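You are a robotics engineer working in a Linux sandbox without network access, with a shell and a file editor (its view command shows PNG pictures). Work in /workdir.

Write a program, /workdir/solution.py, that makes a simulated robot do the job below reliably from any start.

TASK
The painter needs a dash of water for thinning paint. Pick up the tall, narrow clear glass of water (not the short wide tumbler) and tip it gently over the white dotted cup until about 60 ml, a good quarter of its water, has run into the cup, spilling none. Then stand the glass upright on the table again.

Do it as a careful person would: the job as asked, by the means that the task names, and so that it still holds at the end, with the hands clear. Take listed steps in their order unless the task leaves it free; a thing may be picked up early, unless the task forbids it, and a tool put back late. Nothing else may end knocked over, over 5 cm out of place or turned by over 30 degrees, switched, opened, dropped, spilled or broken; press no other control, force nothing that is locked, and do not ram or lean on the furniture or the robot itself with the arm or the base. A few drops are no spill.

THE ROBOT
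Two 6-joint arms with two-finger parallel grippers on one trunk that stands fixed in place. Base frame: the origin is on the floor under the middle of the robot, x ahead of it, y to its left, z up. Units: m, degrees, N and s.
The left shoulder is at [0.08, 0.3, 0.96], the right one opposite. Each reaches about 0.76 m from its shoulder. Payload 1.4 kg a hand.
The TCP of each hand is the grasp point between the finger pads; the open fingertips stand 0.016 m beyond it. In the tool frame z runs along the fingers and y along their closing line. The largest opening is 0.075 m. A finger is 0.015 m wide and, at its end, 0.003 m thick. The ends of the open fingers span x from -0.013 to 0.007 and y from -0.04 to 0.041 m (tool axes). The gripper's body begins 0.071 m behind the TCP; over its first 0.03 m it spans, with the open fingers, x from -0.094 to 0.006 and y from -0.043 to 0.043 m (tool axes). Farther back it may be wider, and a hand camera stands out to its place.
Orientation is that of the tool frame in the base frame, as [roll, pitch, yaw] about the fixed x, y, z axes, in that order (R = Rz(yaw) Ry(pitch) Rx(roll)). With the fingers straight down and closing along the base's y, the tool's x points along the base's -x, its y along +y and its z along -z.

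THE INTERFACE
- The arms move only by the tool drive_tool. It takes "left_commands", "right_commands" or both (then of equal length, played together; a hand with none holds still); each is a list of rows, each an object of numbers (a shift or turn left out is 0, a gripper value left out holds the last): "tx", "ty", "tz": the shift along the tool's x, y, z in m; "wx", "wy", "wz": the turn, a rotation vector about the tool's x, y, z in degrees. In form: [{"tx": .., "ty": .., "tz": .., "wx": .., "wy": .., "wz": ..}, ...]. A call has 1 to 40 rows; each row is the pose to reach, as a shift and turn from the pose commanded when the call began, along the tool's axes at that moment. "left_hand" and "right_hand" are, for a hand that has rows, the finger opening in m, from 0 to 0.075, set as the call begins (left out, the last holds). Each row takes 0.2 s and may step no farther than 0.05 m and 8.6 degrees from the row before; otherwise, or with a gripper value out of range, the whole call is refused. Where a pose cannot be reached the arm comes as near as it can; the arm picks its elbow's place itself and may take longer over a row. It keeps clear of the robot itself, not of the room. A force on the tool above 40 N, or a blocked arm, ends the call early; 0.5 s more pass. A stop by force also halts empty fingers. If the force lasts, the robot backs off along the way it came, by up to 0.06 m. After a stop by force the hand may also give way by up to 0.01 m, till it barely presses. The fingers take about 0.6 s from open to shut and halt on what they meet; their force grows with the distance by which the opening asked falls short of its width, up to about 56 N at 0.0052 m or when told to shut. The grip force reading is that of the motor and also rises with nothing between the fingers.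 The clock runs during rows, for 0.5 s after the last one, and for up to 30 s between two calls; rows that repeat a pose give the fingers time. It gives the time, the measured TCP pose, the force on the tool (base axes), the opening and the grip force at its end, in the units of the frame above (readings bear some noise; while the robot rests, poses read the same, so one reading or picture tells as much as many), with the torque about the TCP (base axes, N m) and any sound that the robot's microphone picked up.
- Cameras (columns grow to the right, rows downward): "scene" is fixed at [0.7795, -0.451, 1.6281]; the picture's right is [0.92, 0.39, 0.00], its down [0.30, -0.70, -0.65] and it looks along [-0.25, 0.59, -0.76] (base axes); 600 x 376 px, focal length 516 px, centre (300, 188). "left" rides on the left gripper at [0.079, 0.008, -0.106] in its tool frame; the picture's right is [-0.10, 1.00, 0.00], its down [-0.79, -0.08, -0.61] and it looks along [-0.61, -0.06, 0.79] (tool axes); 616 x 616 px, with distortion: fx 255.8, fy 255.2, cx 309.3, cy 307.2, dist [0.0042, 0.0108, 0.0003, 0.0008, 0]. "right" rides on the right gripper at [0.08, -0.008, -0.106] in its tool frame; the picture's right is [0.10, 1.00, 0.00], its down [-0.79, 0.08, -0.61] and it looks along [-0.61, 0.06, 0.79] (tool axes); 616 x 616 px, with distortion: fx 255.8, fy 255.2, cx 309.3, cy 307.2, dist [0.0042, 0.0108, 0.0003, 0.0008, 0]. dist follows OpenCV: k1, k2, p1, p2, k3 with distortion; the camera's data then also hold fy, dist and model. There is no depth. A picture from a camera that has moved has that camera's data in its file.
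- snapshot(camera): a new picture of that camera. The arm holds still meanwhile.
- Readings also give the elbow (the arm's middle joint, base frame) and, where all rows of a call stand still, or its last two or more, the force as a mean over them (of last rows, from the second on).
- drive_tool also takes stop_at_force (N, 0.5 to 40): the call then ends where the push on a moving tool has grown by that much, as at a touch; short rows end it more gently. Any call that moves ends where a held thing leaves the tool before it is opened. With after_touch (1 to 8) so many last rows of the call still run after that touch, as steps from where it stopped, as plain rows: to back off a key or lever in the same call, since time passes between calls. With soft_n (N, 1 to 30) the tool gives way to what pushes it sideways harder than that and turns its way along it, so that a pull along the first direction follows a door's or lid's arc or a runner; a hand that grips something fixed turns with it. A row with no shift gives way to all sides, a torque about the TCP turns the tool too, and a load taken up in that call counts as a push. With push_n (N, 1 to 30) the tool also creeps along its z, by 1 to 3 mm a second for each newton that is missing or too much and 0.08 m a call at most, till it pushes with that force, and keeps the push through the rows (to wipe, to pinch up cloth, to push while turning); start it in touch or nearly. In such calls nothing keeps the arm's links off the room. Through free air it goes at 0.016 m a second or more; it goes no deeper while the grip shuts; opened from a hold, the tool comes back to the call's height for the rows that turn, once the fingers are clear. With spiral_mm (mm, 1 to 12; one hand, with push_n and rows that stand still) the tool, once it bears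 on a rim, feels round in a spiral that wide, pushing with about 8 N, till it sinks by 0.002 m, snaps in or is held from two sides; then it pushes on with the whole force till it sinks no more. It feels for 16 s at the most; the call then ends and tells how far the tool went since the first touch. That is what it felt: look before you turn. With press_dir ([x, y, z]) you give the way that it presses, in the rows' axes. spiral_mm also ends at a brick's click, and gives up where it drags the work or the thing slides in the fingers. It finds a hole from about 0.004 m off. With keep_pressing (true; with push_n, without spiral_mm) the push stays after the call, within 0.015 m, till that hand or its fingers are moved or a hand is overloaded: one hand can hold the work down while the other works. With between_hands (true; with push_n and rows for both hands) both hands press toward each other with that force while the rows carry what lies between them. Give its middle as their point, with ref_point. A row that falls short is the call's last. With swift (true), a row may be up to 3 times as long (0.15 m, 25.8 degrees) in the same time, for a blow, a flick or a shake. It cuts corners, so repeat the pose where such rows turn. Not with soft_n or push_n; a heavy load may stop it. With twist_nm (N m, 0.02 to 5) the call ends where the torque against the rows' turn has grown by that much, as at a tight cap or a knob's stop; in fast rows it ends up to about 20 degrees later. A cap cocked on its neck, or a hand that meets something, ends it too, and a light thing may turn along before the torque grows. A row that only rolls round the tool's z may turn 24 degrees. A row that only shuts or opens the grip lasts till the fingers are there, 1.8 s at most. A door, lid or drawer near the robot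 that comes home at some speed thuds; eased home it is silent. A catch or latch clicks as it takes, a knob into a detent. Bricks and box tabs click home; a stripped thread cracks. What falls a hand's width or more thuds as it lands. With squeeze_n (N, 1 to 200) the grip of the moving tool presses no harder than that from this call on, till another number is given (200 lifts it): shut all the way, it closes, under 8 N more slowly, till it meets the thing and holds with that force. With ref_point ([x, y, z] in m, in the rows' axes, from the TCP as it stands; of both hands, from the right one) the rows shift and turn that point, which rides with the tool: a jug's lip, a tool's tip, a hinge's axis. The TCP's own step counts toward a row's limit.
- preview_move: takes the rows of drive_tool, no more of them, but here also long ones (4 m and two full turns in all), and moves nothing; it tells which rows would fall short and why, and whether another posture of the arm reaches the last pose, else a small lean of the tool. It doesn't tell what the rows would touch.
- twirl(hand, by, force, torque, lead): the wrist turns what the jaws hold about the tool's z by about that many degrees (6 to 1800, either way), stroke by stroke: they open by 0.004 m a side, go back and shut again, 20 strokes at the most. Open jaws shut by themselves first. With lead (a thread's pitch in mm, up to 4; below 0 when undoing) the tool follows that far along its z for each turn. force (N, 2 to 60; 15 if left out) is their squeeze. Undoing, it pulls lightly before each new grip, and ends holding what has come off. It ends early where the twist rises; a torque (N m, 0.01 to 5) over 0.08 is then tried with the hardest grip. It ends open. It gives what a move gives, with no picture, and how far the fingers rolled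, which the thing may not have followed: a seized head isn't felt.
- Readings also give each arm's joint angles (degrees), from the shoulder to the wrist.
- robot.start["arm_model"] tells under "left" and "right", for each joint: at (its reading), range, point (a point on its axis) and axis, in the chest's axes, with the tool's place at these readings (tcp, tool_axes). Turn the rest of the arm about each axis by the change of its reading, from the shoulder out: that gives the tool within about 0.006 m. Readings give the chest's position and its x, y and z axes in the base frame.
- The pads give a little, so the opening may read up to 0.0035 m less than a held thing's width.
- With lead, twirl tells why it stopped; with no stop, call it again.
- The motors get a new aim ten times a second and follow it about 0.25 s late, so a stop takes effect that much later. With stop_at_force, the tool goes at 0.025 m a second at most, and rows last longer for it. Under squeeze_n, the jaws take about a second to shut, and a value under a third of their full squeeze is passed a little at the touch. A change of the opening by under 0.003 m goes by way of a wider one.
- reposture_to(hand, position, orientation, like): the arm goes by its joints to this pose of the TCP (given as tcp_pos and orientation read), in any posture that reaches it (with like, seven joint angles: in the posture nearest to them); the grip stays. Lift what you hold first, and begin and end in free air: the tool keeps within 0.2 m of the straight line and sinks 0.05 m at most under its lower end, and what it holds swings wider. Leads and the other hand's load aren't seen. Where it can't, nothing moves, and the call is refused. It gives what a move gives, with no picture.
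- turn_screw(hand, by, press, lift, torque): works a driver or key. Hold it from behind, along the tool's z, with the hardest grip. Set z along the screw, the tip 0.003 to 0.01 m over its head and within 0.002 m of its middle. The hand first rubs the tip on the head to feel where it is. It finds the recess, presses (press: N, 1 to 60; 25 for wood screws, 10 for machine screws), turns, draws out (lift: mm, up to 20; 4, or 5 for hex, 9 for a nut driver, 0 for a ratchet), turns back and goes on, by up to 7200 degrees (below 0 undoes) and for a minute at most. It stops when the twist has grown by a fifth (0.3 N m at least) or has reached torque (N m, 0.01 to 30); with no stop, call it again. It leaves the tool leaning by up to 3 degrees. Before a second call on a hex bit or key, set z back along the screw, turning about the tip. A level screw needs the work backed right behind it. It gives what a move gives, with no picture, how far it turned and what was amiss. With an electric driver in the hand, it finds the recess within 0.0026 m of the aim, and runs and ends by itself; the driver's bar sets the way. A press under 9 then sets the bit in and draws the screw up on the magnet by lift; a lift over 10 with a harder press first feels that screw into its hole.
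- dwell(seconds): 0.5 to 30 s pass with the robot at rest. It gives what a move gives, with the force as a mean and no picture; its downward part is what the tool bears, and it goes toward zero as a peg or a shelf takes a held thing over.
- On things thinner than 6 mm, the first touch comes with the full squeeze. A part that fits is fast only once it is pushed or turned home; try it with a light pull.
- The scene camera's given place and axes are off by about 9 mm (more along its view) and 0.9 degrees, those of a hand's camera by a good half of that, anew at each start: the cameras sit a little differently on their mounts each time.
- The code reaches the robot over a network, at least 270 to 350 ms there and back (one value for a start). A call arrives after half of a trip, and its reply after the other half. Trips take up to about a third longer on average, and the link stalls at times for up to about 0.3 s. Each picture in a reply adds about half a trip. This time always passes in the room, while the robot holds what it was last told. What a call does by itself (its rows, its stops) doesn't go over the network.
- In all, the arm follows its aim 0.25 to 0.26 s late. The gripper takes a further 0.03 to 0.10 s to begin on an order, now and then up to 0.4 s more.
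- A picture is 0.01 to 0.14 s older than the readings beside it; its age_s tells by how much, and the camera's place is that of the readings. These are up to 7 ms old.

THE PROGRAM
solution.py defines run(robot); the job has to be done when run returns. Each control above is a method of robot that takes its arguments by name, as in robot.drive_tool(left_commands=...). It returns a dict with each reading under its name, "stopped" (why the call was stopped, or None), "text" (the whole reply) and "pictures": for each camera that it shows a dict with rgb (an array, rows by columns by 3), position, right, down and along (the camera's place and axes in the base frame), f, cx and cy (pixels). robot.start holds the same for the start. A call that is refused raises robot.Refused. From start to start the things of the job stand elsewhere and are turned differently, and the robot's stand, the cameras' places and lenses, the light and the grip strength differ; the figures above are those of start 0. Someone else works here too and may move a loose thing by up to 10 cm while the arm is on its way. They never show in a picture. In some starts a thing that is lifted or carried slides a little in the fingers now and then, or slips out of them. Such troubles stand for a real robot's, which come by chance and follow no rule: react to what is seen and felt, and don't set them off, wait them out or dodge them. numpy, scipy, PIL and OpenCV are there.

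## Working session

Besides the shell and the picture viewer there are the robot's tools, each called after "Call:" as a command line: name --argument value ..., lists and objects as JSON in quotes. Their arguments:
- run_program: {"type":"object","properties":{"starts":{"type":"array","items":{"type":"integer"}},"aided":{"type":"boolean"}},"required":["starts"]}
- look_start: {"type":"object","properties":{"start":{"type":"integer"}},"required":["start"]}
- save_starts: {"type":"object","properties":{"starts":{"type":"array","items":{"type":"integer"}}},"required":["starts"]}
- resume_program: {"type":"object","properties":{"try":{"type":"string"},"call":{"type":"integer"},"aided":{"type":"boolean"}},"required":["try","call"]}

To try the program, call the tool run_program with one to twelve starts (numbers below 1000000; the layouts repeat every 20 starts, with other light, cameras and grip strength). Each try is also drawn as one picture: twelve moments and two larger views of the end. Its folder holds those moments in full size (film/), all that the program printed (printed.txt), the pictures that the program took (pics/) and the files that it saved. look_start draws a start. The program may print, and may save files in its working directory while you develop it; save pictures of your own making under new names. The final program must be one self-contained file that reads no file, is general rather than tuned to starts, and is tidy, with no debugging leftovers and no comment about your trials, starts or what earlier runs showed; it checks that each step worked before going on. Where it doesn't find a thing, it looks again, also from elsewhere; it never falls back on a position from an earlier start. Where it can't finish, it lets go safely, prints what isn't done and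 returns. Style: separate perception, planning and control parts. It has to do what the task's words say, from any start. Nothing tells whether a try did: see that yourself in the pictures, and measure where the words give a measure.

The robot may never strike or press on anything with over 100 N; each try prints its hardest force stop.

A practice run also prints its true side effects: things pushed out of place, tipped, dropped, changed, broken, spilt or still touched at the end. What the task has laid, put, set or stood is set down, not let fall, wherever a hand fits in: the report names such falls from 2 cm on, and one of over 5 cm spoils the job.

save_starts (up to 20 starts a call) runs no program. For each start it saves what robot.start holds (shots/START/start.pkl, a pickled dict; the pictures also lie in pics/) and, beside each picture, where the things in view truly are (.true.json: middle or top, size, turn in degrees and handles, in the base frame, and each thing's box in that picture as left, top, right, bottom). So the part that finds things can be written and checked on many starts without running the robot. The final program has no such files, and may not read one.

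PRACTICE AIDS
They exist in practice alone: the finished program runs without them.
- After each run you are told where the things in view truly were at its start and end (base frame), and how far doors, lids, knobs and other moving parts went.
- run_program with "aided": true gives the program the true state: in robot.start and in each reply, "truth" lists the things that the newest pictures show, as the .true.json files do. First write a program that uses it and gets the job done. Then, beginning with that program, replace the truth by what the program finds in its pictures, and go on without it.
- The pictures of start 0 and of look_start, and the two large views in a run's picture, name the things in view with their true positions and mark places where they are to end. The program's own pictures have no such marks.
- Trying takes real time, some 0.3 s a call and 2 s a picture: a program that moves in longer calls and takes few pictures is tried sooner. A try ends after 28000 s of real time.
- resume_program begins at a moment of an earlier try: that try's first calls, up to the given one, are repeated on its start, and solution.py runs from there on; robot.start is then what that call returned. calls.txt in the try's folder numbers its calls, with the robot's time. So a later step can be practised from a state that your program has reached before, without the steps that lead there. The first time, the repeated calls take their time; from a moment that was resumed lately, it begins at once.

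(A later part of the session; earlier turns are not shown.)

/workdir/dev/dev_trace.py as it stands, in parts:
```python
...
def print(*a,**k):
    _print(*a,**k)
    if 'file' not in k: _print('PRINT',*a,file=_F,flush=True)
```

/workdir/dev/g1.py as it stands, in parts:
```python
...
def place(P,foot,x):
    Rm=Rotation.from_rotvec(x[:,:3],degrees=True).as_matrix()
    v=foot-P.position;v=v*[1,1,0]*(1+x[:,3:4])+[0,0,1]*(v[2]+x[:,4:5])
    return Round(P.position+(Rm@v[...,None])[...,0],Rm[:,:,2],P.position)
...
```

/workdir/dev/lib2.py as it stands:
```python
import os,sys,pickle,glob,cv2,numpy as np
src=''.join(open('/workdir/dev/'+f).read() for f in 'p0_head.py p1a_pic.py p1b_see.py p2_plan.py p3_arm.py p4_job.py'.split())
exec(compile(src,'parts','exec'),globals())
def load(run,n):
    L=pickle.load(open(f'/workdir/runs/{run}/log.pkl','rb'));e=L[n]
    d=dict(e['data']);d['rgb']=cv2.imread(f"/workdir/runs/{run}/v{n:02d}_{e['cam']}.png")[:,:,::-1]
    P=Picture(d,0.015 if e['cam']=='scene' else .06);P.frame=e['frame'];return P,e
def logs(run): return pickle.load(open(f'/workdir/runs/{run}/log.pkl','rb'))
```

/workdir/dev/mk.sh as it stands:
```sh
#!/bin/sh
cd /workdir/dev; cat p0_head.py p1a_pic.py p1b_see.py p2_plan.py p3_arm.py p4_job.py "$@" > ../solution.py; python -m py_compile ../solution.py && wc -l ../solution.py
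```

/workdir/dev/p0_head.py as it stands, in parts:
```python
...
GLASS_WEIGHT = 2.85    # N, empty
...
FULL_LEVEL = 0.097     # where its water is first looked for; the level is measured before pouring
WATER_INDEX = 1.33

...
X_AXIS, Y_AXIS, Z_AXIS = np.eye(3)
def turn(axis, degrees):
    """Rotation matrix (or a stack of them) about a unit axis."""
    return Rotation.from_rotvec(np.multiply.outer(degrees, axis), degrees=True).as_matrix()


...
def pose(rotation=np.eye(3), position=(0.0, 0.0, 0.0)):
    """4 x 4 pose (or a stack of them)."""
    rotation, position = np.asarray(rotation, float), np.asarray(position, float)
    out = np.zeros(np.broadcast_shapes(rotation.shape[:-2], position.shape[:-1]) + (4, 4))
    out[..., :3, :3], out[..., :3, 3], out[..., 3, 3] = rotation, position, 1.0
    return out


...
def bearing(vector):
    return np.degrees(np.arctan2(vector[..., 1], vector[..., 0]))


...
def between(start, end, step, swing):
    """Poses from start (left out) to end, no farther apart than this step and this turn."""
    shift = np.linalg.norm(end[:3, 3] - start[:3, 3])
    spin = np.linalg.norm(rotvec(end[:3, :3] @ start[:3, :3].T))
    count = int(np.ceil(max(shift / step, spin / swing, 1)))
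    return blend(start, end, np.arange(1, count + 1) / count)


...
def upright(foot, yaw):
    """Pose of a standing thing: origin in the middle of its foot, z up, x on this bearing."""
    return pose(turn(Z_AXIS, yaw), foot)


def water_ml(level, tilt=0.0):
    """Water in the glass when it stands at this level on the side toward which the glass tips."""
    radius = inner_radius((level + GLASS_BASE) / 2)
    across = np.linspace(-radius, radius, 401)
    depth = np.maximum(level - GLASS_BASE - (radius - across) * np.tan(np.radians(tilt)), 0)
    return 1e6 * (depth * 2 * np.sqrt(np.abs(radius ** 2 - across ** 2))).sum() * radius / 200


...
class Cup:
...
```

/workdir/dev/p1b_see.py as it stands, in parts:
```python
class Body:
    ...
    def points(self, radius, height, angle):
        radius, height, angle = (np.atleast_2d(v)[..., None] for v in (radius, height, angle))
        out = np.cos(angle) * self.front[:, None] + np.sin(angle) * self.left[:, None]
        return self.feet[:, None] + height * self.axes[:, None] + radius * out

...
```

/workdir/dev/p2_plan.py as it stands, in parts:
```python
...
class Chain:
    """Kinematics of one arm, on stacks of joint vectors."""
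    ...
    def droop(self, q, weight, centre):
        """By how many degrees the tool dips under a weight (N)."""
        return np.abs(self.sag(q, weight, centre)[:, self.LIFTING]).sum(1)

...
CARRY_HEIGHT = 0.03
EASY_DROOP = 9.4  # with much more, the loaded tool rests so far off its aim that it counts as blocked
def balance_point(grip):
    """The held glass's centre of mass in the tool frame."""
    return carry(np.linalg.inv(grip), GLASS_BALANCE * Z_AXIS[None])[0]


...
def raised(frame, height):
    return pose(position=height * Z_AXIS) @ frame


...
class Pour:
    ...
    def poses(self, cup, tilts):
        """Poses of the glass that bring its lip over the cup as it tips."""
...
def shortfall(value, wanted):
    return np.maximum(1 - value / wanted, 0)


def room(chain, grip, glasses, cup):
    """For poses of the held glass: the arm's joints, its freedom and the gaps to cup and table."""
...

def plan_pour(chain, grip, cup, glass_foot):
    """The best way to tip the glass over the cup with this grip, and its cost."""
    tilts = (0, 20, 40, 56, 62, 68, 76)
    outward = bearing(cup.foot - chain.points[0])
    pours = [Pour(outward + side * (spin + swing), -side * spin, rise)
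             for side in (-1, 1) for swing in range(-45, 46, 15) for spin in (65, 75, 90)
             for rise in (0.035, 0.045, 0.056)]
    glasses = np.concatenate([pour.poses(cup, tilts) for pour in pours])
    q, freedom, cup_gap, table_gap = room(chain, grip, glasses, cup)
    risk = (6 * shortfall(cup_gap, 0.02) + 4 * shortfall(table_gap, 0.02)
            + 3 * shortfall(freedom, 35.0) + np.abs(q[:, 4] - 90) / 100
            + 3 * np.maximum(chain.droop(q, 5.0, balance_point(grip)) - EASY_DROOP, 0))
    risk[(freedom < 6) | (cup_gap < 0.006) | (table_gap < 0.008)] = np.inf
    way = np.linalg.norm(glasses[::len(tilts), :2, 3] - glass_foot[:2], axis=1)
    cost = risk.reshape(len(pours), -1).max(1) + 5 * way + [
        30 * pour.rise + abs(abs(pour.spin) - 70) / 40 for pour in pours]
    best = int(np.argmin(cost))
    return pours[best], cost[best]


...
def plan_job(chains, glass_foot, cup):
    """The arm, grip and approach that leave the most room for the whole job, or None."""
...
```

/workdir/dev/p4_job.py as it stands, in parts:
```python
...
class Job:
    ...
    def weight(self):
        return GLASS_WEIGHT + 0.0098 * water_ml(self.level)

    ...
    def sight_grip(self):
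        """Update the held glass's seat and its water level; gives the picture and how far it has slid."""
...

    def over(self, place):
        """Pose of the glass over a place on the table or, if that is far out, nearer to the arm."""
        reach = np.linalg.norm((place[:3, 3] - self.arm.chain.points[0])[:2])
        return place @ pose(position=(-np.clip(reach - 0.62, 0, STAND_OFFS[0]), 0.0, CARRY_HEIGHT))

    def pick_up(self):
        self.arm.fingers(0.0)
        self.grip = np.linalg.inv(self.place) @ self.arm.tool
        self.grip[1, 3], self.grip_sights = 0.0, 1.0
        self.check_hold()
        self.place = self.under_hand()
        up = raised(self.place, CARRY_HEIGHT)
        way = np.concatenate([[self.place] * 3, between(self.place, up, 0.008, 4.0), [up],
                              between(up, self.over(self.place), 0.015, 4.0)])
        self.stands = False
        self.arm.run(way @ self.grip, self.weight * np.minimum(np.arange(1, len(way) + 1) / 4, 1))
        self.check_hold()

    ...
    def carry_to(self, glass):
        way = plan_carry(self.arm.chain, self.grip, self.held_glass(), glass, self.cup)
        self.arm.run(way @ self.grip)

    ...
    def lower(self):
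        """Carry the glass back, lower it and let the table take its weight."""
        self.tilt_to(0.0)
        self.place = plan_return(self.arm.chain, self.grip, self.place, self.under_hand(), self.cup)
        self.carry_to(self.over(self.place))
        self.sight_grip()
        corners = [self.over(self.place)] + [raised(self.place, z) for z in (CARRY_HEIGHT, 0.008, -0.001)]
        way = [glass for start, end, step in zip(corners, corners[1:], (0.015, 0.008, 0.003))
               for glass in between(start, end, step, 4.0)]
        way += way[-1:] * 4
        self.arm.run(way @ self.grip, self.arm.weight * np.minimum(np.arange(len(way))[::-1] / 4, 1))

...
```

```bash
cd /workdir/dev; cat ad1.py; echo ------; cat ad2.py; echo ------; cat dev_trace.py; nproc
```

```text
exec(open('/workdir/dev/lib2.py').read())
import json
from multiprocessing import Pool
def layout(n):
    s=pickle.load(open(f'/workdir/shots/{n}/start.pkl','rb'));t={}
    for f in glob.glob(f'/workdir/shots/{n}/pics/*.true.json'):
        d=json.load(open(f));d=d if isinstance(d,list) else next(v for v in d.values() if isinstance(v,list))
        t.update({x['name']:x for x in d})
    g,c=t['tall glass'],t['dotted coffee cup']
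    return s,np.r_[g['centre'][:2],.76],c
def ang(chain,q,grip,W=5.0):
    cen=carry(np.linalg.inv(grip),GLASS_BALANCE*Z_AXIS[None])[0]
    a=chain.forward(q)[0];b=chain.forward(q+chain.sag(q,W,cen))[0]
    return np.linalg.norm(rotvec(a[:,:3,:3]@np.swapaxes(b[:,:3,:3],1,2)),axis=1)
def job(n):
    s,foot,c=layout(n);chains={h:Chain(s,h) for h in('left','right')}
    d=dict(s['pictures']['scene']);cup=find_cup(table_picture(d));cup=Cup(np.r_[c['centre'][:2],.76],cup.handle)
    return s and {k:s[k] for k in ('arm_model','chest axes','chest position')},foot,cup.foot,cup.handle
if __name__=='__main__':
    if not os.path.exists('lay.pkl'):
        with Pool(4) as p: pickle.dump(p.map(job,range(20)),open('lay.pkl','wb'))
    def show(a):
        n,(s,foot,cf,h)=a;cup=Cup(cf,h);chains={h:Chain(s,h) for h in('left','right')}
        p=plan_job(chains,foot,cup);ch=chains[p.hand];pour,cost=plan_pour(ch,p.grip,cup,foot)
        G=np.concatenate([[raised(upright(foot,p.yaw),.03)],pour.poses(cup,(0,35,52,68))]);q,fr,cg,tg=room(ch,p.grip,G,cup)
        return f"{n:2d} {p.hand[0]} pitch {np.degrees(np.arcsin(-p.grip[2,2])):.0f} cost {p.cost:.1f} reach {np.linalg.norm((foot-ch.points[0])[:2]):.2f} ang {ang(ch,q,p.grip).round(1)} q5 {q[:2,4].round()} spin {pour.spin} rise {pour.rise} free {fr.min():.0f} cupgap {cg.min()*1e3:.0f}"
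    with Pool(4) as p: print('\n'.join(p.map(show,list(enumerate(pickle.load(open('lay.pkl','rb')))))))
------
exec(open('/workdir/dev/lib2.py').read())
L=pickle.load(open('lay.pkl','rb'))
for n,hand,gi in ((18,'left',2),(10,'left',0),(0,'right',1),(14,'right',0)):
    s,foot,cf,h=L[n];cup=Cup(cf,h);ch=Chain(s,hand);grip=GRIPS[gi];out=bearing(cup.foot-ch.points[0]);rows=[]
    print(n,[round(plan_approach(ch,g,foot,cup)[1],1) for g in GRIPS])
    for side in (-1,1):
      for swing in range(-60,61,15):
        for spin in (55,65,75,90):
            p=Pour(out+side*(spin+swing),-side*spin,.056);G=p.poses(cup,(0,20,35,52,62,68,76));q,fr,cg,tg=room(ch,grip,G,cup)
            if fr.min()<10 or cg.min()<.012 or tg.min()<.01: continue
            d=ch.droop(q,5.0,balance_point(grip));rows.append((d[[0,2,3]].max(),f"  side {side} swing {swing} spin {spin} droop {d[[0,2,3]].round(1)} free {fr.min():.0f} cup {cg.min()*1e3:.0f} tab {tg.min()*1e3:.0f} q5 {q[:,4].min():.0f}-{q[:,4].max():.0f} way {np.linalg.norm(G[0,:2,3]-foot[:2]):.2f}"))
    print('\n'.join(r for _,r in sorted(rows)[:7]))
------


# ---- development tracing
import pickle,time
_LOG=[];_F=open('trace.txt','w');_LAST={};_JOB=[]
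def _p(*a): print(*a,file=_F,flush=True)
def _r(v,k=1000): return ','.join(map(str,np.round(np.asarray(v)*k).astype(int)))
_search=search
def search(*a,**k):
    r=_search(*a,**k);_LAST['v']=float(r[1]);return r
def _wrapf(name,fmt):
    f=globals()[name]
    def g(*a,**k):
        r=f(*a,**k);_p('   ',name,f"{_LAST.get('v',0):.2f}",fmt(r,a) if r is not None else None);return r
    globals()[name]=g
_wrapf('find_glass',lambda r,a:_r(r));_wrapf('find_cup',lambda r,a:_r(r.foot)+f' h{r.handle:.0f}')
_wrapf('fit_cup',lambda r,a:'d '+_r(r.foot-a[1].foot));_wrapf('water_level',lambda r,a:f'{r*1000:.1f}');_wrapf('mount_error',lambda r,a:_r(r))
_wrapf('fit_glass',lambda r,a:f"s{r[1]:.2f} d {_r((np.linalg.inv(a[1])@r[0])[:3]@(0,0,.08,1)-(0,0,.08))} lean {np.degrees((np.linalg.inv(a[1])@r[0])[:2,2]).round(1)} tilt {np.degrees(np.arccos(min(1,r[0][2,2]))):.1f} foot {_r(r[0][:3,3])}")
_pp=plan_pour
_wrapf('plan_job',lambda r,a:f'{r.hand} h{r.grip[2,3]} yaw {r.yaw:.0f} cost {r.cost:.1f}')
def _wrapm(cls,name):
    f=getattr(cls,name)
    def g(self,*a,**k):
        if cls is Job: _JOB[:]=[self]
        _p(name,*[round(x,1) for x in a if isinstance(x,float)]);return f(self,*a,**k)
    setattr(cls,name,g)
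_tip=Job.tip
def _t(self): _p('POUR',round(self.pour.direction),self.pour.spin,self.pour.rise,'q',self.arm.q.round().astype(int).tolist());return _tip(self)
Job.tip=_t
for n in 'survey approach pick_up take_aim tilt_to tip put_down lower let_go carry_to back_away'.split(): _wrapm(Job,n)
_fol=Arm._follow
def _follow(self,path,weights):
    try: _fol(self,path,weights)
    finally:
        T=self.chain.forward(path[-1:])[0][0]
        _p('  move',len(path),'t',self.reply['clock'],'W',round(self.weight,1),'gap',_r([np.linalg.norm(self.command[:3,3]-self.reading[:3,3])]),'ang',round(np.linalg.norm(rotvec(self.command[:3,:3]@self.reading[:3,:3].T)),1),'sag',round(self.chain.droop(self.q[None],self.weight,self.centre)[0],1),'err',_r(self.tool[:3,3]-T[:3,3]),'dq',_r(self.q-path[-1],10),'w',self.width,self.reply['stopped'] or '',_tilts(self),self.reply.get('sound') or '')
def _true_tilt(v):
    e=v['foot_top_z'][1]-v['foot_top_z'][0]
    ts=np.arange(v['tilt']-.6,v['tilt']+.6,.05);ex=.15*np.cos(np.radians(ts))+(.0297+.0316)*np.sin(np.radians(ts))
    return ts[np.argmin(np.abs(ex-e))]
def _tilts(arm):
    J=_JOB[0]
    if J.grip is None or arm.weight==0 or J.held_glass()[2,2]>.9: return ''
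    t=[x for x in arm.reply.get('truth') or [] if x['name']=='tall glass']
    return f'TILT want {J.tilt:.1f} est {np.degrees(np.arccos(J.held_glass()[2,2])):.1f} '+(f"true {t[0]['tilt']}" if t else '')
Arm._follow=_follow
def _save(cam,P,rgb,arm=None):
    n=len(_LOG);J=_JOB[0]
    _LOG.append(dict(n=n,cam=cam,data={k:v for k,v in rgb.items() if k!='rgb'},frame=P.frame,tool=arm and arm.tool,q=arm and arm.q,grip=J.grip,place=J.place,level=J.level,tilt=J.tilt,cup=J.cup and (J.cup.foot,J.cup.handle),truth=_LAST.get('truth')))
    cv2.imwrite(f'v{n:02d}_{cam}.png',rgb['rgb'][:,:,::-1]);pickle.dump(_LOG,open('log.pkl','wb'))
    t=_LAST.get('truth') or {}
    _p('  pic',n,cam,'off '+_r(arm.offset,10) if arm else '',*[f"{k[:4]} {_r(v['centre'])} {v['tilt']}" for k,v in t.items()])
class _Robot:
    def __init__(s,r): s.r=r
    def __getattr__(s,n): return getattr(s.r,n)
    def snapshot(s,camera):
        r=s.r.snapshot(camera=camera);_LAST['pic']=r['pictures'][camera]
        _LAST['truth']={x['name']:x for x in r.get('truth') or [] if x['name'] in('tall glass','dotted coffee cup')};return r
_look=Arm.look;_scene=Job.scene
def _l(self): P=_look(self);_save(self.hand,P,_LAST['pic'],self);return P
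def _s(self): P=_scene(self);_save('scene',P,_LAST['pic']);return P
Arm.look=_l;Job.scene=_s
_run=run
def run(robot): _run(_Robot(robot))

_print=print
def print(*a,**k):
    _print(*a,**k)
    if 'file' not in k: _print('PRINT',*a,file=_F,flush=True)
2
```

```bash
cd /workdir/dev; ./mk.sh; OMP_NUM_THREADS=1 timeout 500 python ad1.py
```

```text
1229 ../solution.py
 0 r pitch 15 cost 3.7 reach 0.73 ang [10.4  9.5 10.   9.6  9. ] q5 [90. 59.] spin -65 rise 0.056 free 31 cupgap 23
 1 r pitch 20 cost 4.1 reach 0.63 ang [8.7 9.8 9.4 8.7 8. ] q5 [55. 77.] spin -75 rise 0.056 free 29 cupgap 23
 2 l pitch 20 cost 3.2 reach 0.58 ang [9.4 7.9 9.3 9.2 8.7] q5 [ 90. 128.] spin -75 rise 0.056 free 42 cupgap 24
 3 l pitch 20 cost 3.0 reach 0.65 ang [9.7 8.1 9.4 9.3 8.8] q5 [ 90. 127.] spin -75 rise 0.056 free 44 cupgap 24
 4 l pitch 20 cost 2.7 reach 0.59 ang [9.4 8.4 9.6 9.5 9.1] q5 [ 90. 125.] spin -75 rise 0.056 free 49 cupgap 21
 5 l pitch 20 cost 2.6 reach 0.55 ang [8.8 8.3 9.  8.5 7.9] q5 [115. 126.] spin -65 rise 0.056 free 52 cupgap 25
 6 l pitch 20 cost 4.9 reach 0.63 ang [9.2 8.6 9.7 9.6 9.2] q5 [114. 124.] spin -75 rise 0.056 free 49 cupgap 24
 7 l pitch 20 cost 2.6 reach 0.59 ang [9.4 8.3 9.5 9.4 9. ] q5 [ 90. 126.] spin -75 rise 0.056 free 48 cupgap 24
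 8 l pitch 20 cost 3.2 reach 0.70 ang [9.9 8.2 9.5 9.4 8.9] q5 [102. 126.] spin -75 rise 0.056 free 38 cupgap 24
 9 l pitch 20 cost 2.8 reach 0.63 ang [9.6 8.  9.4 9.3 8.8] q5 [ 90. 127.] spin -75 rise 0.056 free 43 cupgap 24
10 l pitch 20 cost 3.0 reach 0.72 ang [10.1  8.7  9.2  8.8  8.1] q5 [ 90. 123.] spin -65 rise 0.056 free 32 cupgap 25
11 l pitch 20 cost 2.8 reach 0.60 ang [9.  8.4 9.6 9.4 9. ] q5 [114. 125.] spin -75 rise 0.056 free 49 cupgap 24
12 l pitch 20 cost 2.4 reach 0.61 ang [9.5 8.3 9.6 9.4 9. ] q5 [ 90. 125.] spin -75 rise 0.056 free 48 cupgap 24
13 l pitch 20 cost 2.7 reach 0.66 ang [9.7 7.8 9.5 9.7 9.5] q5 [102. 138.] spin -65 rise 0.056 free 40 cupgap 25
14 r pitch 20 cost 2.4 reach 0.67 ang [9.8 8.8 9.3 8.9 8.3] q5 [90. 58.] spin -65 rise 0.056 free 54 cupgap 25
15 r pitch 20 cost 2.7 reach 0.57 ang [9.3 9.4 9.1 8.4 7.7] q5 [90. 75.] spin -75 rise 0.056 free 51 cupgap 25
16 r pitch 20 cost 2.4 reach 0.66 ang [9.8 9.  9.4 8.9 8.3] q5 [90. 58.] spin -65 rise 0.056 free 53 cupgap 25
17 r pitch 20 cost 2.8 reach 0.55 ang [8.7 9.2 8.4 7.4 6.5] q5 [115.  75.] spin -65 rise 0.056 free 52 cupgap 25
18 l pitch 10 cost 4.6 reach 0.74 ang [10.7  8.5  9.6  9.3  8.7] q5 [ 90. 130.] spin -65 rise 0.056 free 29 cupgap 24
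19 l pitch 20 cost 3.0 reach 0.66 ang [9.8 8.1 9.4 9.3 8.8] q5 [ 90. 127.] spin -75 rise 0.056 free 45 cupgap 24
```

```bash
cd /workdir/dev; cat > ad3.py <<'EOF'
exec(open('/workdir/dev/lib2.py').read())
L=pickle.load(open('lay.pkl','rb'))
from multiprocessing import Pool
def show(n):
    s,foot,cf,h=L[n];cup=Cup(cf,h);chains={h:Chain(s,h) for h in('left','right')}
    p=plan_job(chains,foot,cup);ch=chains[p.hand];place=upright(foot,p.yaw)
    reach=np.linalg.norm((foot-ch.points[0])[:2]);back=np.clip(reach-.62,0,.1)
    out=f"{n:2d} reach {reach:.2f} back {back:.2f} "
    for sw in (0,-20,20,-35,35):
        G=np.array([place@pose(turn(Z_AXIS,sw),(-b,0,.03)) for b in (0,back,.1)])
        q,fr,cg,tg=room(ch,p.grip,G,cup)
        out+=f"| {sw}: {ch.droop(q,5.0,balance_point(p.grip)).round(1)} cg {cg.min()*1e3:.0f} "
    return out
with Pool(2) as P: print('\n'.join(P.map(show,range(20))))
EOF
OMP_NUM_THREADS=1 timeout 500 python ad3.py
```

```text
 0 reach 0.73 back 0.10 | 0: [10.4  9.9  9.9] cg 93 | -20: [10.   9.4  9.4] cg 82 | 20: [10.   9.4  9.4] cg 103 | -35: [9.1 8.5 8.5] cg 61 | 35: [9.1 8.5 8.5] cg 100 
 1 reach 0.63 back 0.01 | 0: [8.7 8.6 7.8] cg 38 | -20: [9.5 9.5 8.9] cg 38 | 20: [7.1 7.  5.9] cg 38 | -35: [9.6 9.6 9.2] cg 38 | 35: [5.4 5.2 3.7] cg 38 
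 2 reach 0.58 back 0.00 | 0: [9.4 9.4 8.9] cg 150 | -20: [8.9 8.9 8.3] cg 140 | 20: [8.9 8.9 8.3] cg 166 | -35: [8.  8.  7.3] cg 111 | 35: [8.  8.  7.3] cg 166 
 3 reach 0.65 back 0.03 | 0: [9.7 9.6 9.2] cg 132 | -20: [9.3 9.1 8.7] cg 112 | 20: [9.3 9.1 8.7] cg 147 | -35: [8.4 8.3 7.8] cg 81 | 35: [8.4 8.3 7.8] cg 152 
 4 reach 0.59 back 0.00 | 0: [9.4 9.4 8.9] cg 107 | -20: [9.  9.  8.4] cg 97 | 20: [9.  9.  8.4] cg 120 | -35: [8.1 8.1 7.4] cg 70 | 35: [8.1 8.1 7.4] cg 119 
 5 reach 0.55 back 0.00 | 0: [8.7 8.7 8. ] cg 53 | -20: [9.2 9.2 8.7] cg 56 | 20: [7.4 7.4 6.4] cg 55 | -35: [9.  9.  8.6] cg 53 | 35: [6.  6.  4.6] cg 58 
 6 reach 0.63 back 0.01 | 0: [9.2 9.1 8.5] cg 39 | -20: [9.6 9.6 9.1] cg 39 | 20: [7.9 7.9 7. ] cg 39 | -35: [9.4 9.3 9. ] cg 24 | 35: [6.5 6.5 5.4] cg 39 
 7 reach 0.59 back 0.00 | 0: [9.4 9.4 8.9] cg 110 | -20: [9.  9.  8.4] cg 87 | 20: [9.  9.  8.4] cg 109 | -35: [8.1 8.1 7.4] cg 55 | 35: [8.1 8.1 7.4] cg 111 
 8 reach 0.70 back 0.08 | 0: [9.9 9.4 9.3] cg 66 | -20: [9.9 9.5 9.4] cg 42 | 20: [9.1 8.5 8.4] cg 77 | -35: [9.3 9.  8.9] cg 9 | 35: [8.  7.4 7.2] cg 75 
 9 reach 0.63 back 0.01 | 0: [9.6 9.6 9.1] cg 90 | -20: [9.2 9.1 8.6] cg 72 | 20: [9.2 9.1 8.6] cg 104 | -35: [8.3 8.3 7.7] cg 47 | 35: [8.3 8.3 7.7] cg 102 
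10 reach 0.72 back 0.10 | 0: [10.1  9.6  9.6] cg 79 | -20: [9.6 9.1 9.1] cg 54 | 20: [9.6 9.1 9.1] cg 81 | -35: [8.8 8.3 8.2] cg 26 | 35: [8.8 8.3 8.2] cg 82 
11 reach 0.60 back 0.00 | 0: [9.  9.  8.3] cg 63 | -20: [9.5 9.5 9. ] cg 55 | 20: [7.8 7.8 6.8] cg 61 | -35: [9.2 9.2 8.9] cg 37 | 35: [6.4 6.4 5.1] cg 61 
12 reach 0.61 back 0.00 | 0: [9.5 9.5 9. ] cg 56 | -20: [9.1 9.1 8.5] cg 31 | 20: [9.1 9.1 8.5] cg 56 | -35: [8.2 8.2 7.6] cg -2 | 35: [8.2 8.2 7.6] cg 59 
13 reach 0.66 back 0.04 | 0: [9.7 9.4 9.1] cg 67 | -20: [9.7 9.5 9.2] cg 36 | 20: [8.8 8.5 8.1] cg 64 | -35: [9.1 8.9 8.6] cg 4 | 35: [7.7 7.4 6.9] cg 66 
14 reach 0.67 back 0.05 | 0: [9.8 9.6 9.3] cg 71 | -20: [9.4 9.1 8.9] cg 60 | 20: [9.4 9.1 8.9] cg 70 | -35: [8.6 8.3 8. ] cg 26 | 35: [8.6 8.3 8. ] cg 72 
15 reach 0.57 back 0.00 | 0: [9.3 9.3 8.8] cg 107 | -20: [8.9 8.9 8.3] cg 101 | 20: [8.9 8.9 8.3] cg 108 | -35: [8.  8.  7.3] cg 91 | 35: [8.  8.  7.3] cg 113 
16 reach 0.66 back 0.04 | 0: [9.8 9.6 9.2] cg 88 | -20: [9.3 9.1 8.8] cg 76 | 20: [9.3 9.1 8.8] cg 89 | -35: [8.5 8.3 7.8] cg 61 | 35: [8.5 8.3 7.8] cg 91 
17 reach 0.55 back 0.00 | 0: [8.7 8.7 7.9] cg 69 | -20: [7.4 7.4 6.3] cg 64 | 20: [9.2 9.2 8.7] cg 68 | -35: [5.9 5.9 4.5] cg 38 | 35: [8.9 8.9 8.6] cg 70 
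18 reach 0.74 back 0.10 | 0: [10.7 10.2 10.2] cg 79 | -20: [10.3  9.7  9.7] cg 37 | 20: [10.3  9.7  9.7] cg 91 | -35: [9.4 8.8 8.8] cg 12 | 35: [9.4 8.8 8.8] cg 104 
19 reach 0.66 back 0.04 | 0: [9.8 9.6 9.3] cg 114 | -20: [9.3 9.1 8.8] cg 94 | 20: [9.3 9.1 8.8] cg 129 | -35: [8.5 8.3 7.9] cg 63 | 35: [8.5 8.3 7.9] cg 133 
```

```bash
cd /workdir/dev; python - <<'EOF'
import re
p=open('p2_plan.py').read()
p=p.replace('''def plan_pour(chain, grip, cup, glass_foot):''','''def excess_droop(chain, q, grip, margin=0.0):
    """By how many degrees the full glass would make the tool dip more than is easy."""
    weight = GLASS_WEIGHT + WATER_WEIGHT * water_ml(FULL_LEVEL)
    return np.maximum(chain.droop(q, weight, balance_point(grip)) + margin - EASY_DROOP, 0)


def plan_hover(chain, grip, place, cup):
    """Pose of the glass just over a place, turned about its own axis till the arm bears it easily."""
    swings = np.arange(-40.0, 41, 10)
    glasses = raised(place, CARRY_HEIGHT) @ pose(turn(Z_AXIS, swings))
    q, freedom, cup_gap, _ = room(chain, grip, glasses, cup)
    cost = (6 * shortfall(cup_gap, 0.04) + 3 * shortfall(freedom, 25.0)
            + 2 * excess_droop(chain, q, grip, margin=0.3) + np.abs(swings) / 50)
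    return glasses[np.argmin(cost)]


def plan_pour(chain, grip, cup, glass_foot):''')
p=p.replace('''            + 3 * np.maximum(chain.droop(q, 5.0, balance_point(grip)) - EASY_DROOP, 0))''','''            + 4 * excess_droop(chain, q, grip))''')
open('p2_plan.py','w').write(p)
h=open('p0_head.py').read()
h=h.replace('''WATER_INDEX = 1.33''','''WATER_WEIGHT = 0.0098  # N a ml
WATER_INDEX = 1.33''')
open('p0_head.py','w').write(h)
j=open('p4_job.py').read()
j=j.replace('GLASS_WEIGHT + 0.0098 * water_ml','GLASS_WEIGHT + WATER_WEIGHT * water_ml')
a=j.index('    def over(self, place):');b=j.index('    def pick_up(self):')
j=j[:a]+j[b:]
j=j.replace('''        up = raised(self.place, CARRY_HEIGHT)
        way = np.concatenate([[self.place] * 3, between(self.place, up, 0.008, 4.0), [up],
                              between(up, self.over(self.place), 0.015, 4.0)])''','''        up = raised(self.place, CARRY_HEIGHT)
        hover = plan_hover(self.arm.chain, self.grip, self.place, self.cup)
        way = np.concatenate([[self.place] * 3, between(self.place, up, 0.008, 4.0), [up],
                              between(up, hover, 0.015, 4.0)])''')
j=j.replace('''        self.carry_to(self.over(self.place))
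        self.sight_grip()
        corners = [self.over(self.place)] + [raised''','''        hover = plan_hover(self.arm.chain, self.grip, self.place, self.cup)
        self.carry_to(hover)
        self.sight_grip()
        corners = [hover] + [raised''')
open('p4_job.py','w').write(j)
EOF
./mk.sh; cat > ad3.py <<'EOF'
exec(open('/workdir/dev/lib2.py').read())
L=pickle.load(open('lay.pkl','rb'))
from multiprocessing import Pool
print(GLASS_WEIGHT + WATER_WEIGHT * water_ml(FULL_LEVEL))
def show(n):
    s,foot,cf,h=L[n];cup=Cup(cf,h);chains={h:Chain(s,h) for h in('left','right')}
    p=plan_job(chains,foot,cup);ch=chains[p.hand];place=upright(foot,p.yaw)
    hov=plan_hover(ch,p.grip,place,cup);pour,cost=plan_pour(ch,p.grip,cup,foot)
    G=np.concatenate([[hov],pour.poses(cup,(0,35,52,68))]);q,fr,cg,tg=room(ch,p.grip,G,cup)
    sw=(bearing(hov[:3,0])-p.yaw+180)%360-180;sp=(bearing(G[1][:3,0])-p.yaw+180)%360-180
    return f"{n:2d} {p.hand[0]} pitch {np.degrees(np.arcsin(-p.grip[2,2])):.0f} cost {p.cost:.1f} hover {sw:.0f} pouryaw {sp:.0f} way {np.linalg.norm(G[1][:2,3]-foot[:2]):.2f} droop {ch.droop(q,5.0,balance_point(p.grip)).round(1)} q5 {q[:2,4].round()} spin {pour.spin} rise {pour.rise} free {fr.min():.0f} cupgap {(cg*1e3).round()}"
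with Pool(2) as P: print('\n'.join(P.map(show,range(20))))
EOF
OMP_NUM_THREADS=1 timeout 500 python ad3.py
```

```text
1243 ../solution.py
5.036562529323787
 0 r pitch 15 cost 4.3 hover -20 pouryaw 30 way 0.06 droop [10.   9.5  9.7  9.5  9.1] q5 [114.  59.] spin -65 rise 0.056 free 24 cupgap [82. 54. 42. 30. 23.]
 1 r pitch 20 cost 4.7 hover 0 pouryaw -7 way 0.08 droop [8.7 9.3 9.4 9.2 8.8] q5 [55. 60.] spin -65 rise 0.056 free 18 cupgap [38. 30. 31. 26. 23.]
 2 l pitch 20 cost 3.2 hover -20 pouryaw 46 way 0.17 droop [8.9 7.8 9.  9.1 8.8] q5 [ 66. 128.] spin -75 rise 0.056 free 42 cupgap [140.  50.  41.  29.  24.]
 3 l pitch 20 cost 3.0 hover -30 pouryaw 42 way 0.17 droop [8.8 8.  9.1 9.1 8.9] q5 [ 55. 127.] spin -75 rise 0.056 free 44 cupgap [110.  50.  41.  29.  24.]
 4 l pitch 20 cost 2.7 hover -20 pouryaw 39 way 0.11 droop [9.  8.4 9.3 9.4 9.2] q5 [ 66. 125.] spin -75 rise 0.056 free 49 cupgap [97. 23. 25. 23. 21.]
 5 l pitch 20 cost 2.6 hover 0 pouryaw 10 way 0.01 droop [8.7 8.2 8.7 8.5 8. ] q5 [115. 126.] spin -65 rise 0.056 free 52 cupgap [53. 50. 41. 30. 25.]
 6 l pitch 20 cost 5.0 hover 10 pouryaw 21 way 0.04 droop [8.6 7.5 8.9 9.3 9.3] q5 [125. 139.] spin -65 rise 0.056 free 39 cupgap [40. 50. 41. 30. 25.]
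 7 l pitch 20 cost 2.6 hover -20 pouryaw 37 way 0.09 droop [9.  8.2 9.2 9.3 9.1] q5 [ 66. 126.] spin -75 rise 0.056 free 48 cupgap [87. 50. 41. 29. 24.]
 8 l pitch 20 cost 3.2 hover 20 pouryaw 18 way 0.16 droop [9.1 8.2 9.2 9.2 9. ] q5 [124. 126.] spin -75 rise 0.056 free 22 cupgap [110.  50.  41.  29.  24.]
 9 l pitch 20 cost 2.8 hover -30 pouryaw 37 way 0.13 droop [8.6 8.  9.1 9.1 8.9] q5 [ 55. 127.] spin -75 rise 0.056 free 43 cupgap [57. 50. 41. 29. 24.]
10 l pitch 20 cost 3.0 hover -20 pouryaw 31 way 0.12 droop [9.6 8.6 9.  8.7 8.3] q5 [ 67. 123.] spin -65 rise 0.056 free 23 cupgap [54. 50. 41. 30. 25.]
11 l pitch 20 cost 2.8 hover 0 pouryaw 9 way 0.04 droop [9.  8.3 9.3 9.3 9.1] q5 [114. 125.] spin -75 rise 0.056 free 49 cupgap [63. 50. 41. 29. 24.]
12 l pitch 20 cost 2.4 hover 20 pouryaw 30 way 0.05 droop [9.1 8.3 9.3 9.3 9.1] q5 [114. 125.] spin -75 rise 0.056 free 48 cupgap [75. 50. 41. 29. 24.]
13 l pitch 20 cost 2.7 hover 20 pouryaw 34 way 0.04 droop [8.8 7.7 9.  9.3 9.4] q5 [125. 138.] spin -65 rise 0.056 free 40 cupgap [81. 50. 41. 30. 25.]
14 r pitch 20 cost 2.4 hover 30 pouryaw 30 way 0.05 droop [8.9 8.8 9.1 8.8 8.4] q5 [55. 58.] spin -65 rise 0.056 free 42 cupgap [79. 50. 41. 30. 25.]
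15 r pitch 20 cost 2.7 hover -20 pouryaw 18 way 0.07 droop [8.9 9.3 8.5 7.7 6.9] q5 [114.  75.] spin -65 rise 0.056 free 54 cupgap [101.  50.  41.  30.  25.]
16 r pitch 20 cost 2.4 hover -30 pouryaw 31 way 0.05 droop [8.8 8.9 9.2 8.9 8.5] q5 [125.  58.] spin -65 rise 0.056 free 51 cupgap [72. 50. 41. 30. 25.]
17 r pitch 20 cost 2.8 hover 0 pouryaw 34 way 0.03 droop [8.7 9.2 8.4 7.6 6.8] q5 [115.  75.] spin -65 rise 0.056 free 52 cupgap [69. 50. 41. 30. 25.]
18 l pitch 10 cost 4.6 hover -10 pouryaw 31 way 0.21 droop [10.6  8.4  9.2  9.   8.6] q5 [ 78. 130.] spin -65 rise 0.056 free 27 cupgap [93. 54. 44. 31. 24.]
19 l pitch 20 cost 3.0 hover -30 pouryaw 39 way 0.16 droop [8.8 8.  9.1 9.2 9. ] q5 [ 55. 127.] spin -75 rise 0.056 free 45 cupgap [91. 50. 41. 29. 24.]
```

```bash
cd /workdir/dev; python - <<'EOF'
p=open('p2_plan.py').read()
a=p.index('def plan_hover(');b=p.index('def plan_pour(')
p=p[:a]+'''def plan_hover(chain, grip, place, cup):
    """Pose of the glass just over a place, turned and drawn in till the arm bears it easily."""
    swings, backs = (grid.ravel() for grid in np.meshgrid(np.arange(-40.0, 41, 10), np.arange(5) / 40))
    glasses = raised(place, CARRY_HEIGHT) @ pose(turn(Z_AXIS, swings), -np.outer(backs, X_AXIS))
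    q, freedom, cup_gap, _ = room(chain, grip, glasses, cup)
    cost = (8 * shortfall(cup_gap, 0.03) + shortfall(cup_gap, 0.2) + 4 * shortfall(freedom, 25.0)
            + 3 * excess_droop(chain, q, grip, margin=0.2) + np.abs(swings) / 50 + 12 * backs)
    return glasses[np.argmin(cost)]


'''+p[b:]
open('p2_plan.py','w').write(p)
EOF
./mk.sh; sed -i 's/hover {sw:.0f}/hover {sw:.0f} {np.linalg.norm(hov[:2,3]-foot[:2]):.3f}/' ad3.py
OMP_NUM_THREADS=1 timeout 500 python ad3.py
```

```text
1243 ../solution.py
5.036562529323787
 0 r pitch 15 cost 4.3 hover 30 0.050 pouryaw 30 way 0.06 droop [9.1 9.5 9.7 9.5 9.1] q5 [54. 59.] spin -65 rise 0.056 free 31 cupgap [99. 54. 42. 30. 23.]
 1 r pitch 20 cost 4.7 hover 0 0.000 pouryaw -7 way 0.08 droop [8.7 9.3 9.4 9.2 8.8] q5 [55. 60.] spin -65 rise 0.056 free 18 cupgap [38. 30. 31. 26. 23.]
 2 l pitch 20 cost 3.2 hover 20 0.000 pouryaw 46 way 0.17 droop [8.9 7.8 9.  9.1 8.8] q5 [114. 128.] spin -75 rise 0.056 free 42 cupgap [189.  50.  41.  29.  24.]
 3 l pitch 20 cost 3.0 hover 30 0.000 pouryaw 42 way 0.17 droop [8.8 8.  9.1 9.1 8.9] q5 [125. 127.] spin -75 rise 0.056 free 44 cupgap [190.  50.  41.  29.  24.]
 4 l pitch 20 cost 2.7 hover 20 0.000 pouryaw 39 way 0.11 droop [9.  8.4 9.3 9.4 9.2] q5 [114. 125.] spin -75 rise 0.056 free 49 cupgap [120.  23.  25.  23.  21.]
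 5 l pitch 20 cost 2.6 hover 0 0.000 pouryaw 10 way 0.01 droop [8.7 8.2 8.7 8.5 8. ] q5 [115. 126.] spin -65 rise 0.056 free 52 cupgap [53. 50. 41. 30. 25.]
 6 l pitch 20 cost 5.0 hover 0 0.000 pouryaw 21 way 0.04 droop [9.2 7.5 8.9 9.3 9.3] q5 [114. 139.] spin -65 rise 0.056 free 39 cupgap [40. 50. 41. 30. 25.]
 7 l pitch 20 cost 2.6 hover 20 0.000 pouryaw 37 way 0.09 droop [9.  8.2 9.2 9.3 9.1] q5 [114. 126.] spin -75 rise 0.056 free 48 cupgap [125.  50.  41.  29.  24.]
 8 l pitch 20 cost 3.2 hover 20 0.025 pouryaw 18 way 0.16 droop [8.9 8.2 9.2 9.2 9. ] q5 [125. 126.] spin -75 rise 0.056 free 39 cupgap [97. 50. 41. 29. 24.]
 9 l pitch 20 cost 2.8 hover 20 0.000 pouryaw 37 way 0.13 droop [9.2 8.  9.1 9.1 8.9] q5 [114. 127.] spin -75 rise 0.056 free 43 cupgap [132.  50.  41.  29.  24.]
10 l pitch 20 cost 3.0 hover 30 0.025 pouryaw 31 way 0.12 droop [9.  8.6 9.  8.7 8.3] q5 [124. 123.] spin -65 rise 0.056 free 32 cupgap [107.  50.  41.  30.  25.]
11 l pitch 20 cost 2.8 hover 0 0.000 pouryaw 9 way 0.04 droop [9.  8.3 9.3 9.3 9.1] q5 [114. 125.] spin -75 rise 0.056 free 49 cupgap [63. 50. 41. 29. 24.]
12 l pitch 20 cost 2.4 hover 20 0.000 pouryaw 30 way 0.05 droop [9.1 8.3 9.3 9.3 9.1] q5 [114. 125.] spin -75 rise 0.056 free 48 cupgap [75. 50. 41. 29. 24.]
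13 l pitch 20 cost 2.7 hover 20 0.000 pouryaw 34 way 0.04 droop [8.8 7.7 9.  9.3 9.4] q5 [125. 138.] spin -65 rise 0.056 free 40 cupgap [81. 50. 41. 30. 25.]
14 r pitch 20 cost 2.4 hover 30 0.000 pouryaw 30 way 0.05 droop [8.9 8.8 9.1 8.8 8.4] q5 [55. 58.] spin -65 rise 0.056 free 42 cupgap [79. 50. 41. 30. 25.]
15 r pitch 20 cost 2.7 hover 20 0.000 pouryaw 18 way 0.07 droop [8.9 9.3 8.5 7.7 6.9] q5 [66. 75.] spin -65 rise 0.056 free 54 cupgap [108.  50.  41.  30.  25.]
16 r pitch 20 cost 2.4 hover 30 0.000 pouryaw 31 way 0.05 droop [8.8 8.9 9.2 8.9 8.5] q5 [55. 58.] spin -65 rise 0.056 free 51 cupgap [91. 50. 41. 30. 25.]
17 r pitch 20 cost 2.8 hover 0 0.000 pouryaw 34 way 0.03 droop [8.7 9.2 8.4 7.6 6.8] q5 [115.  75.] spin -65 rise 0.056 free 52 cupgap [69. 50. 41. 30. 25.]
18 l pitch 10 cost 4.6 hover 40 0.050 pouryaw 31 way 0.21 droop [8.7 8.4 9.2 9.  8.6] q5 [139. 130.] spin -65 rise 0.056 free 32 cupgap [128.  54.  44.  31.  24.]
19 l pitch 20 cost 3.0 hover 30 0.000 pouryaw 39 way 0.16 droop [8.8 8.  9.1 9.2 9. ] q5 [125. 127.] spin -75 rise 0.056 free 45 cupgap [171.  50.  41.  29.  24.]
```

```bash
cd /workdir/dev; ./mk.sh dev_trace.py; ls ../runs | tail -3
```

```text
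1312 ../solution.py
035_start1006
035_start1016
035_start1018
```

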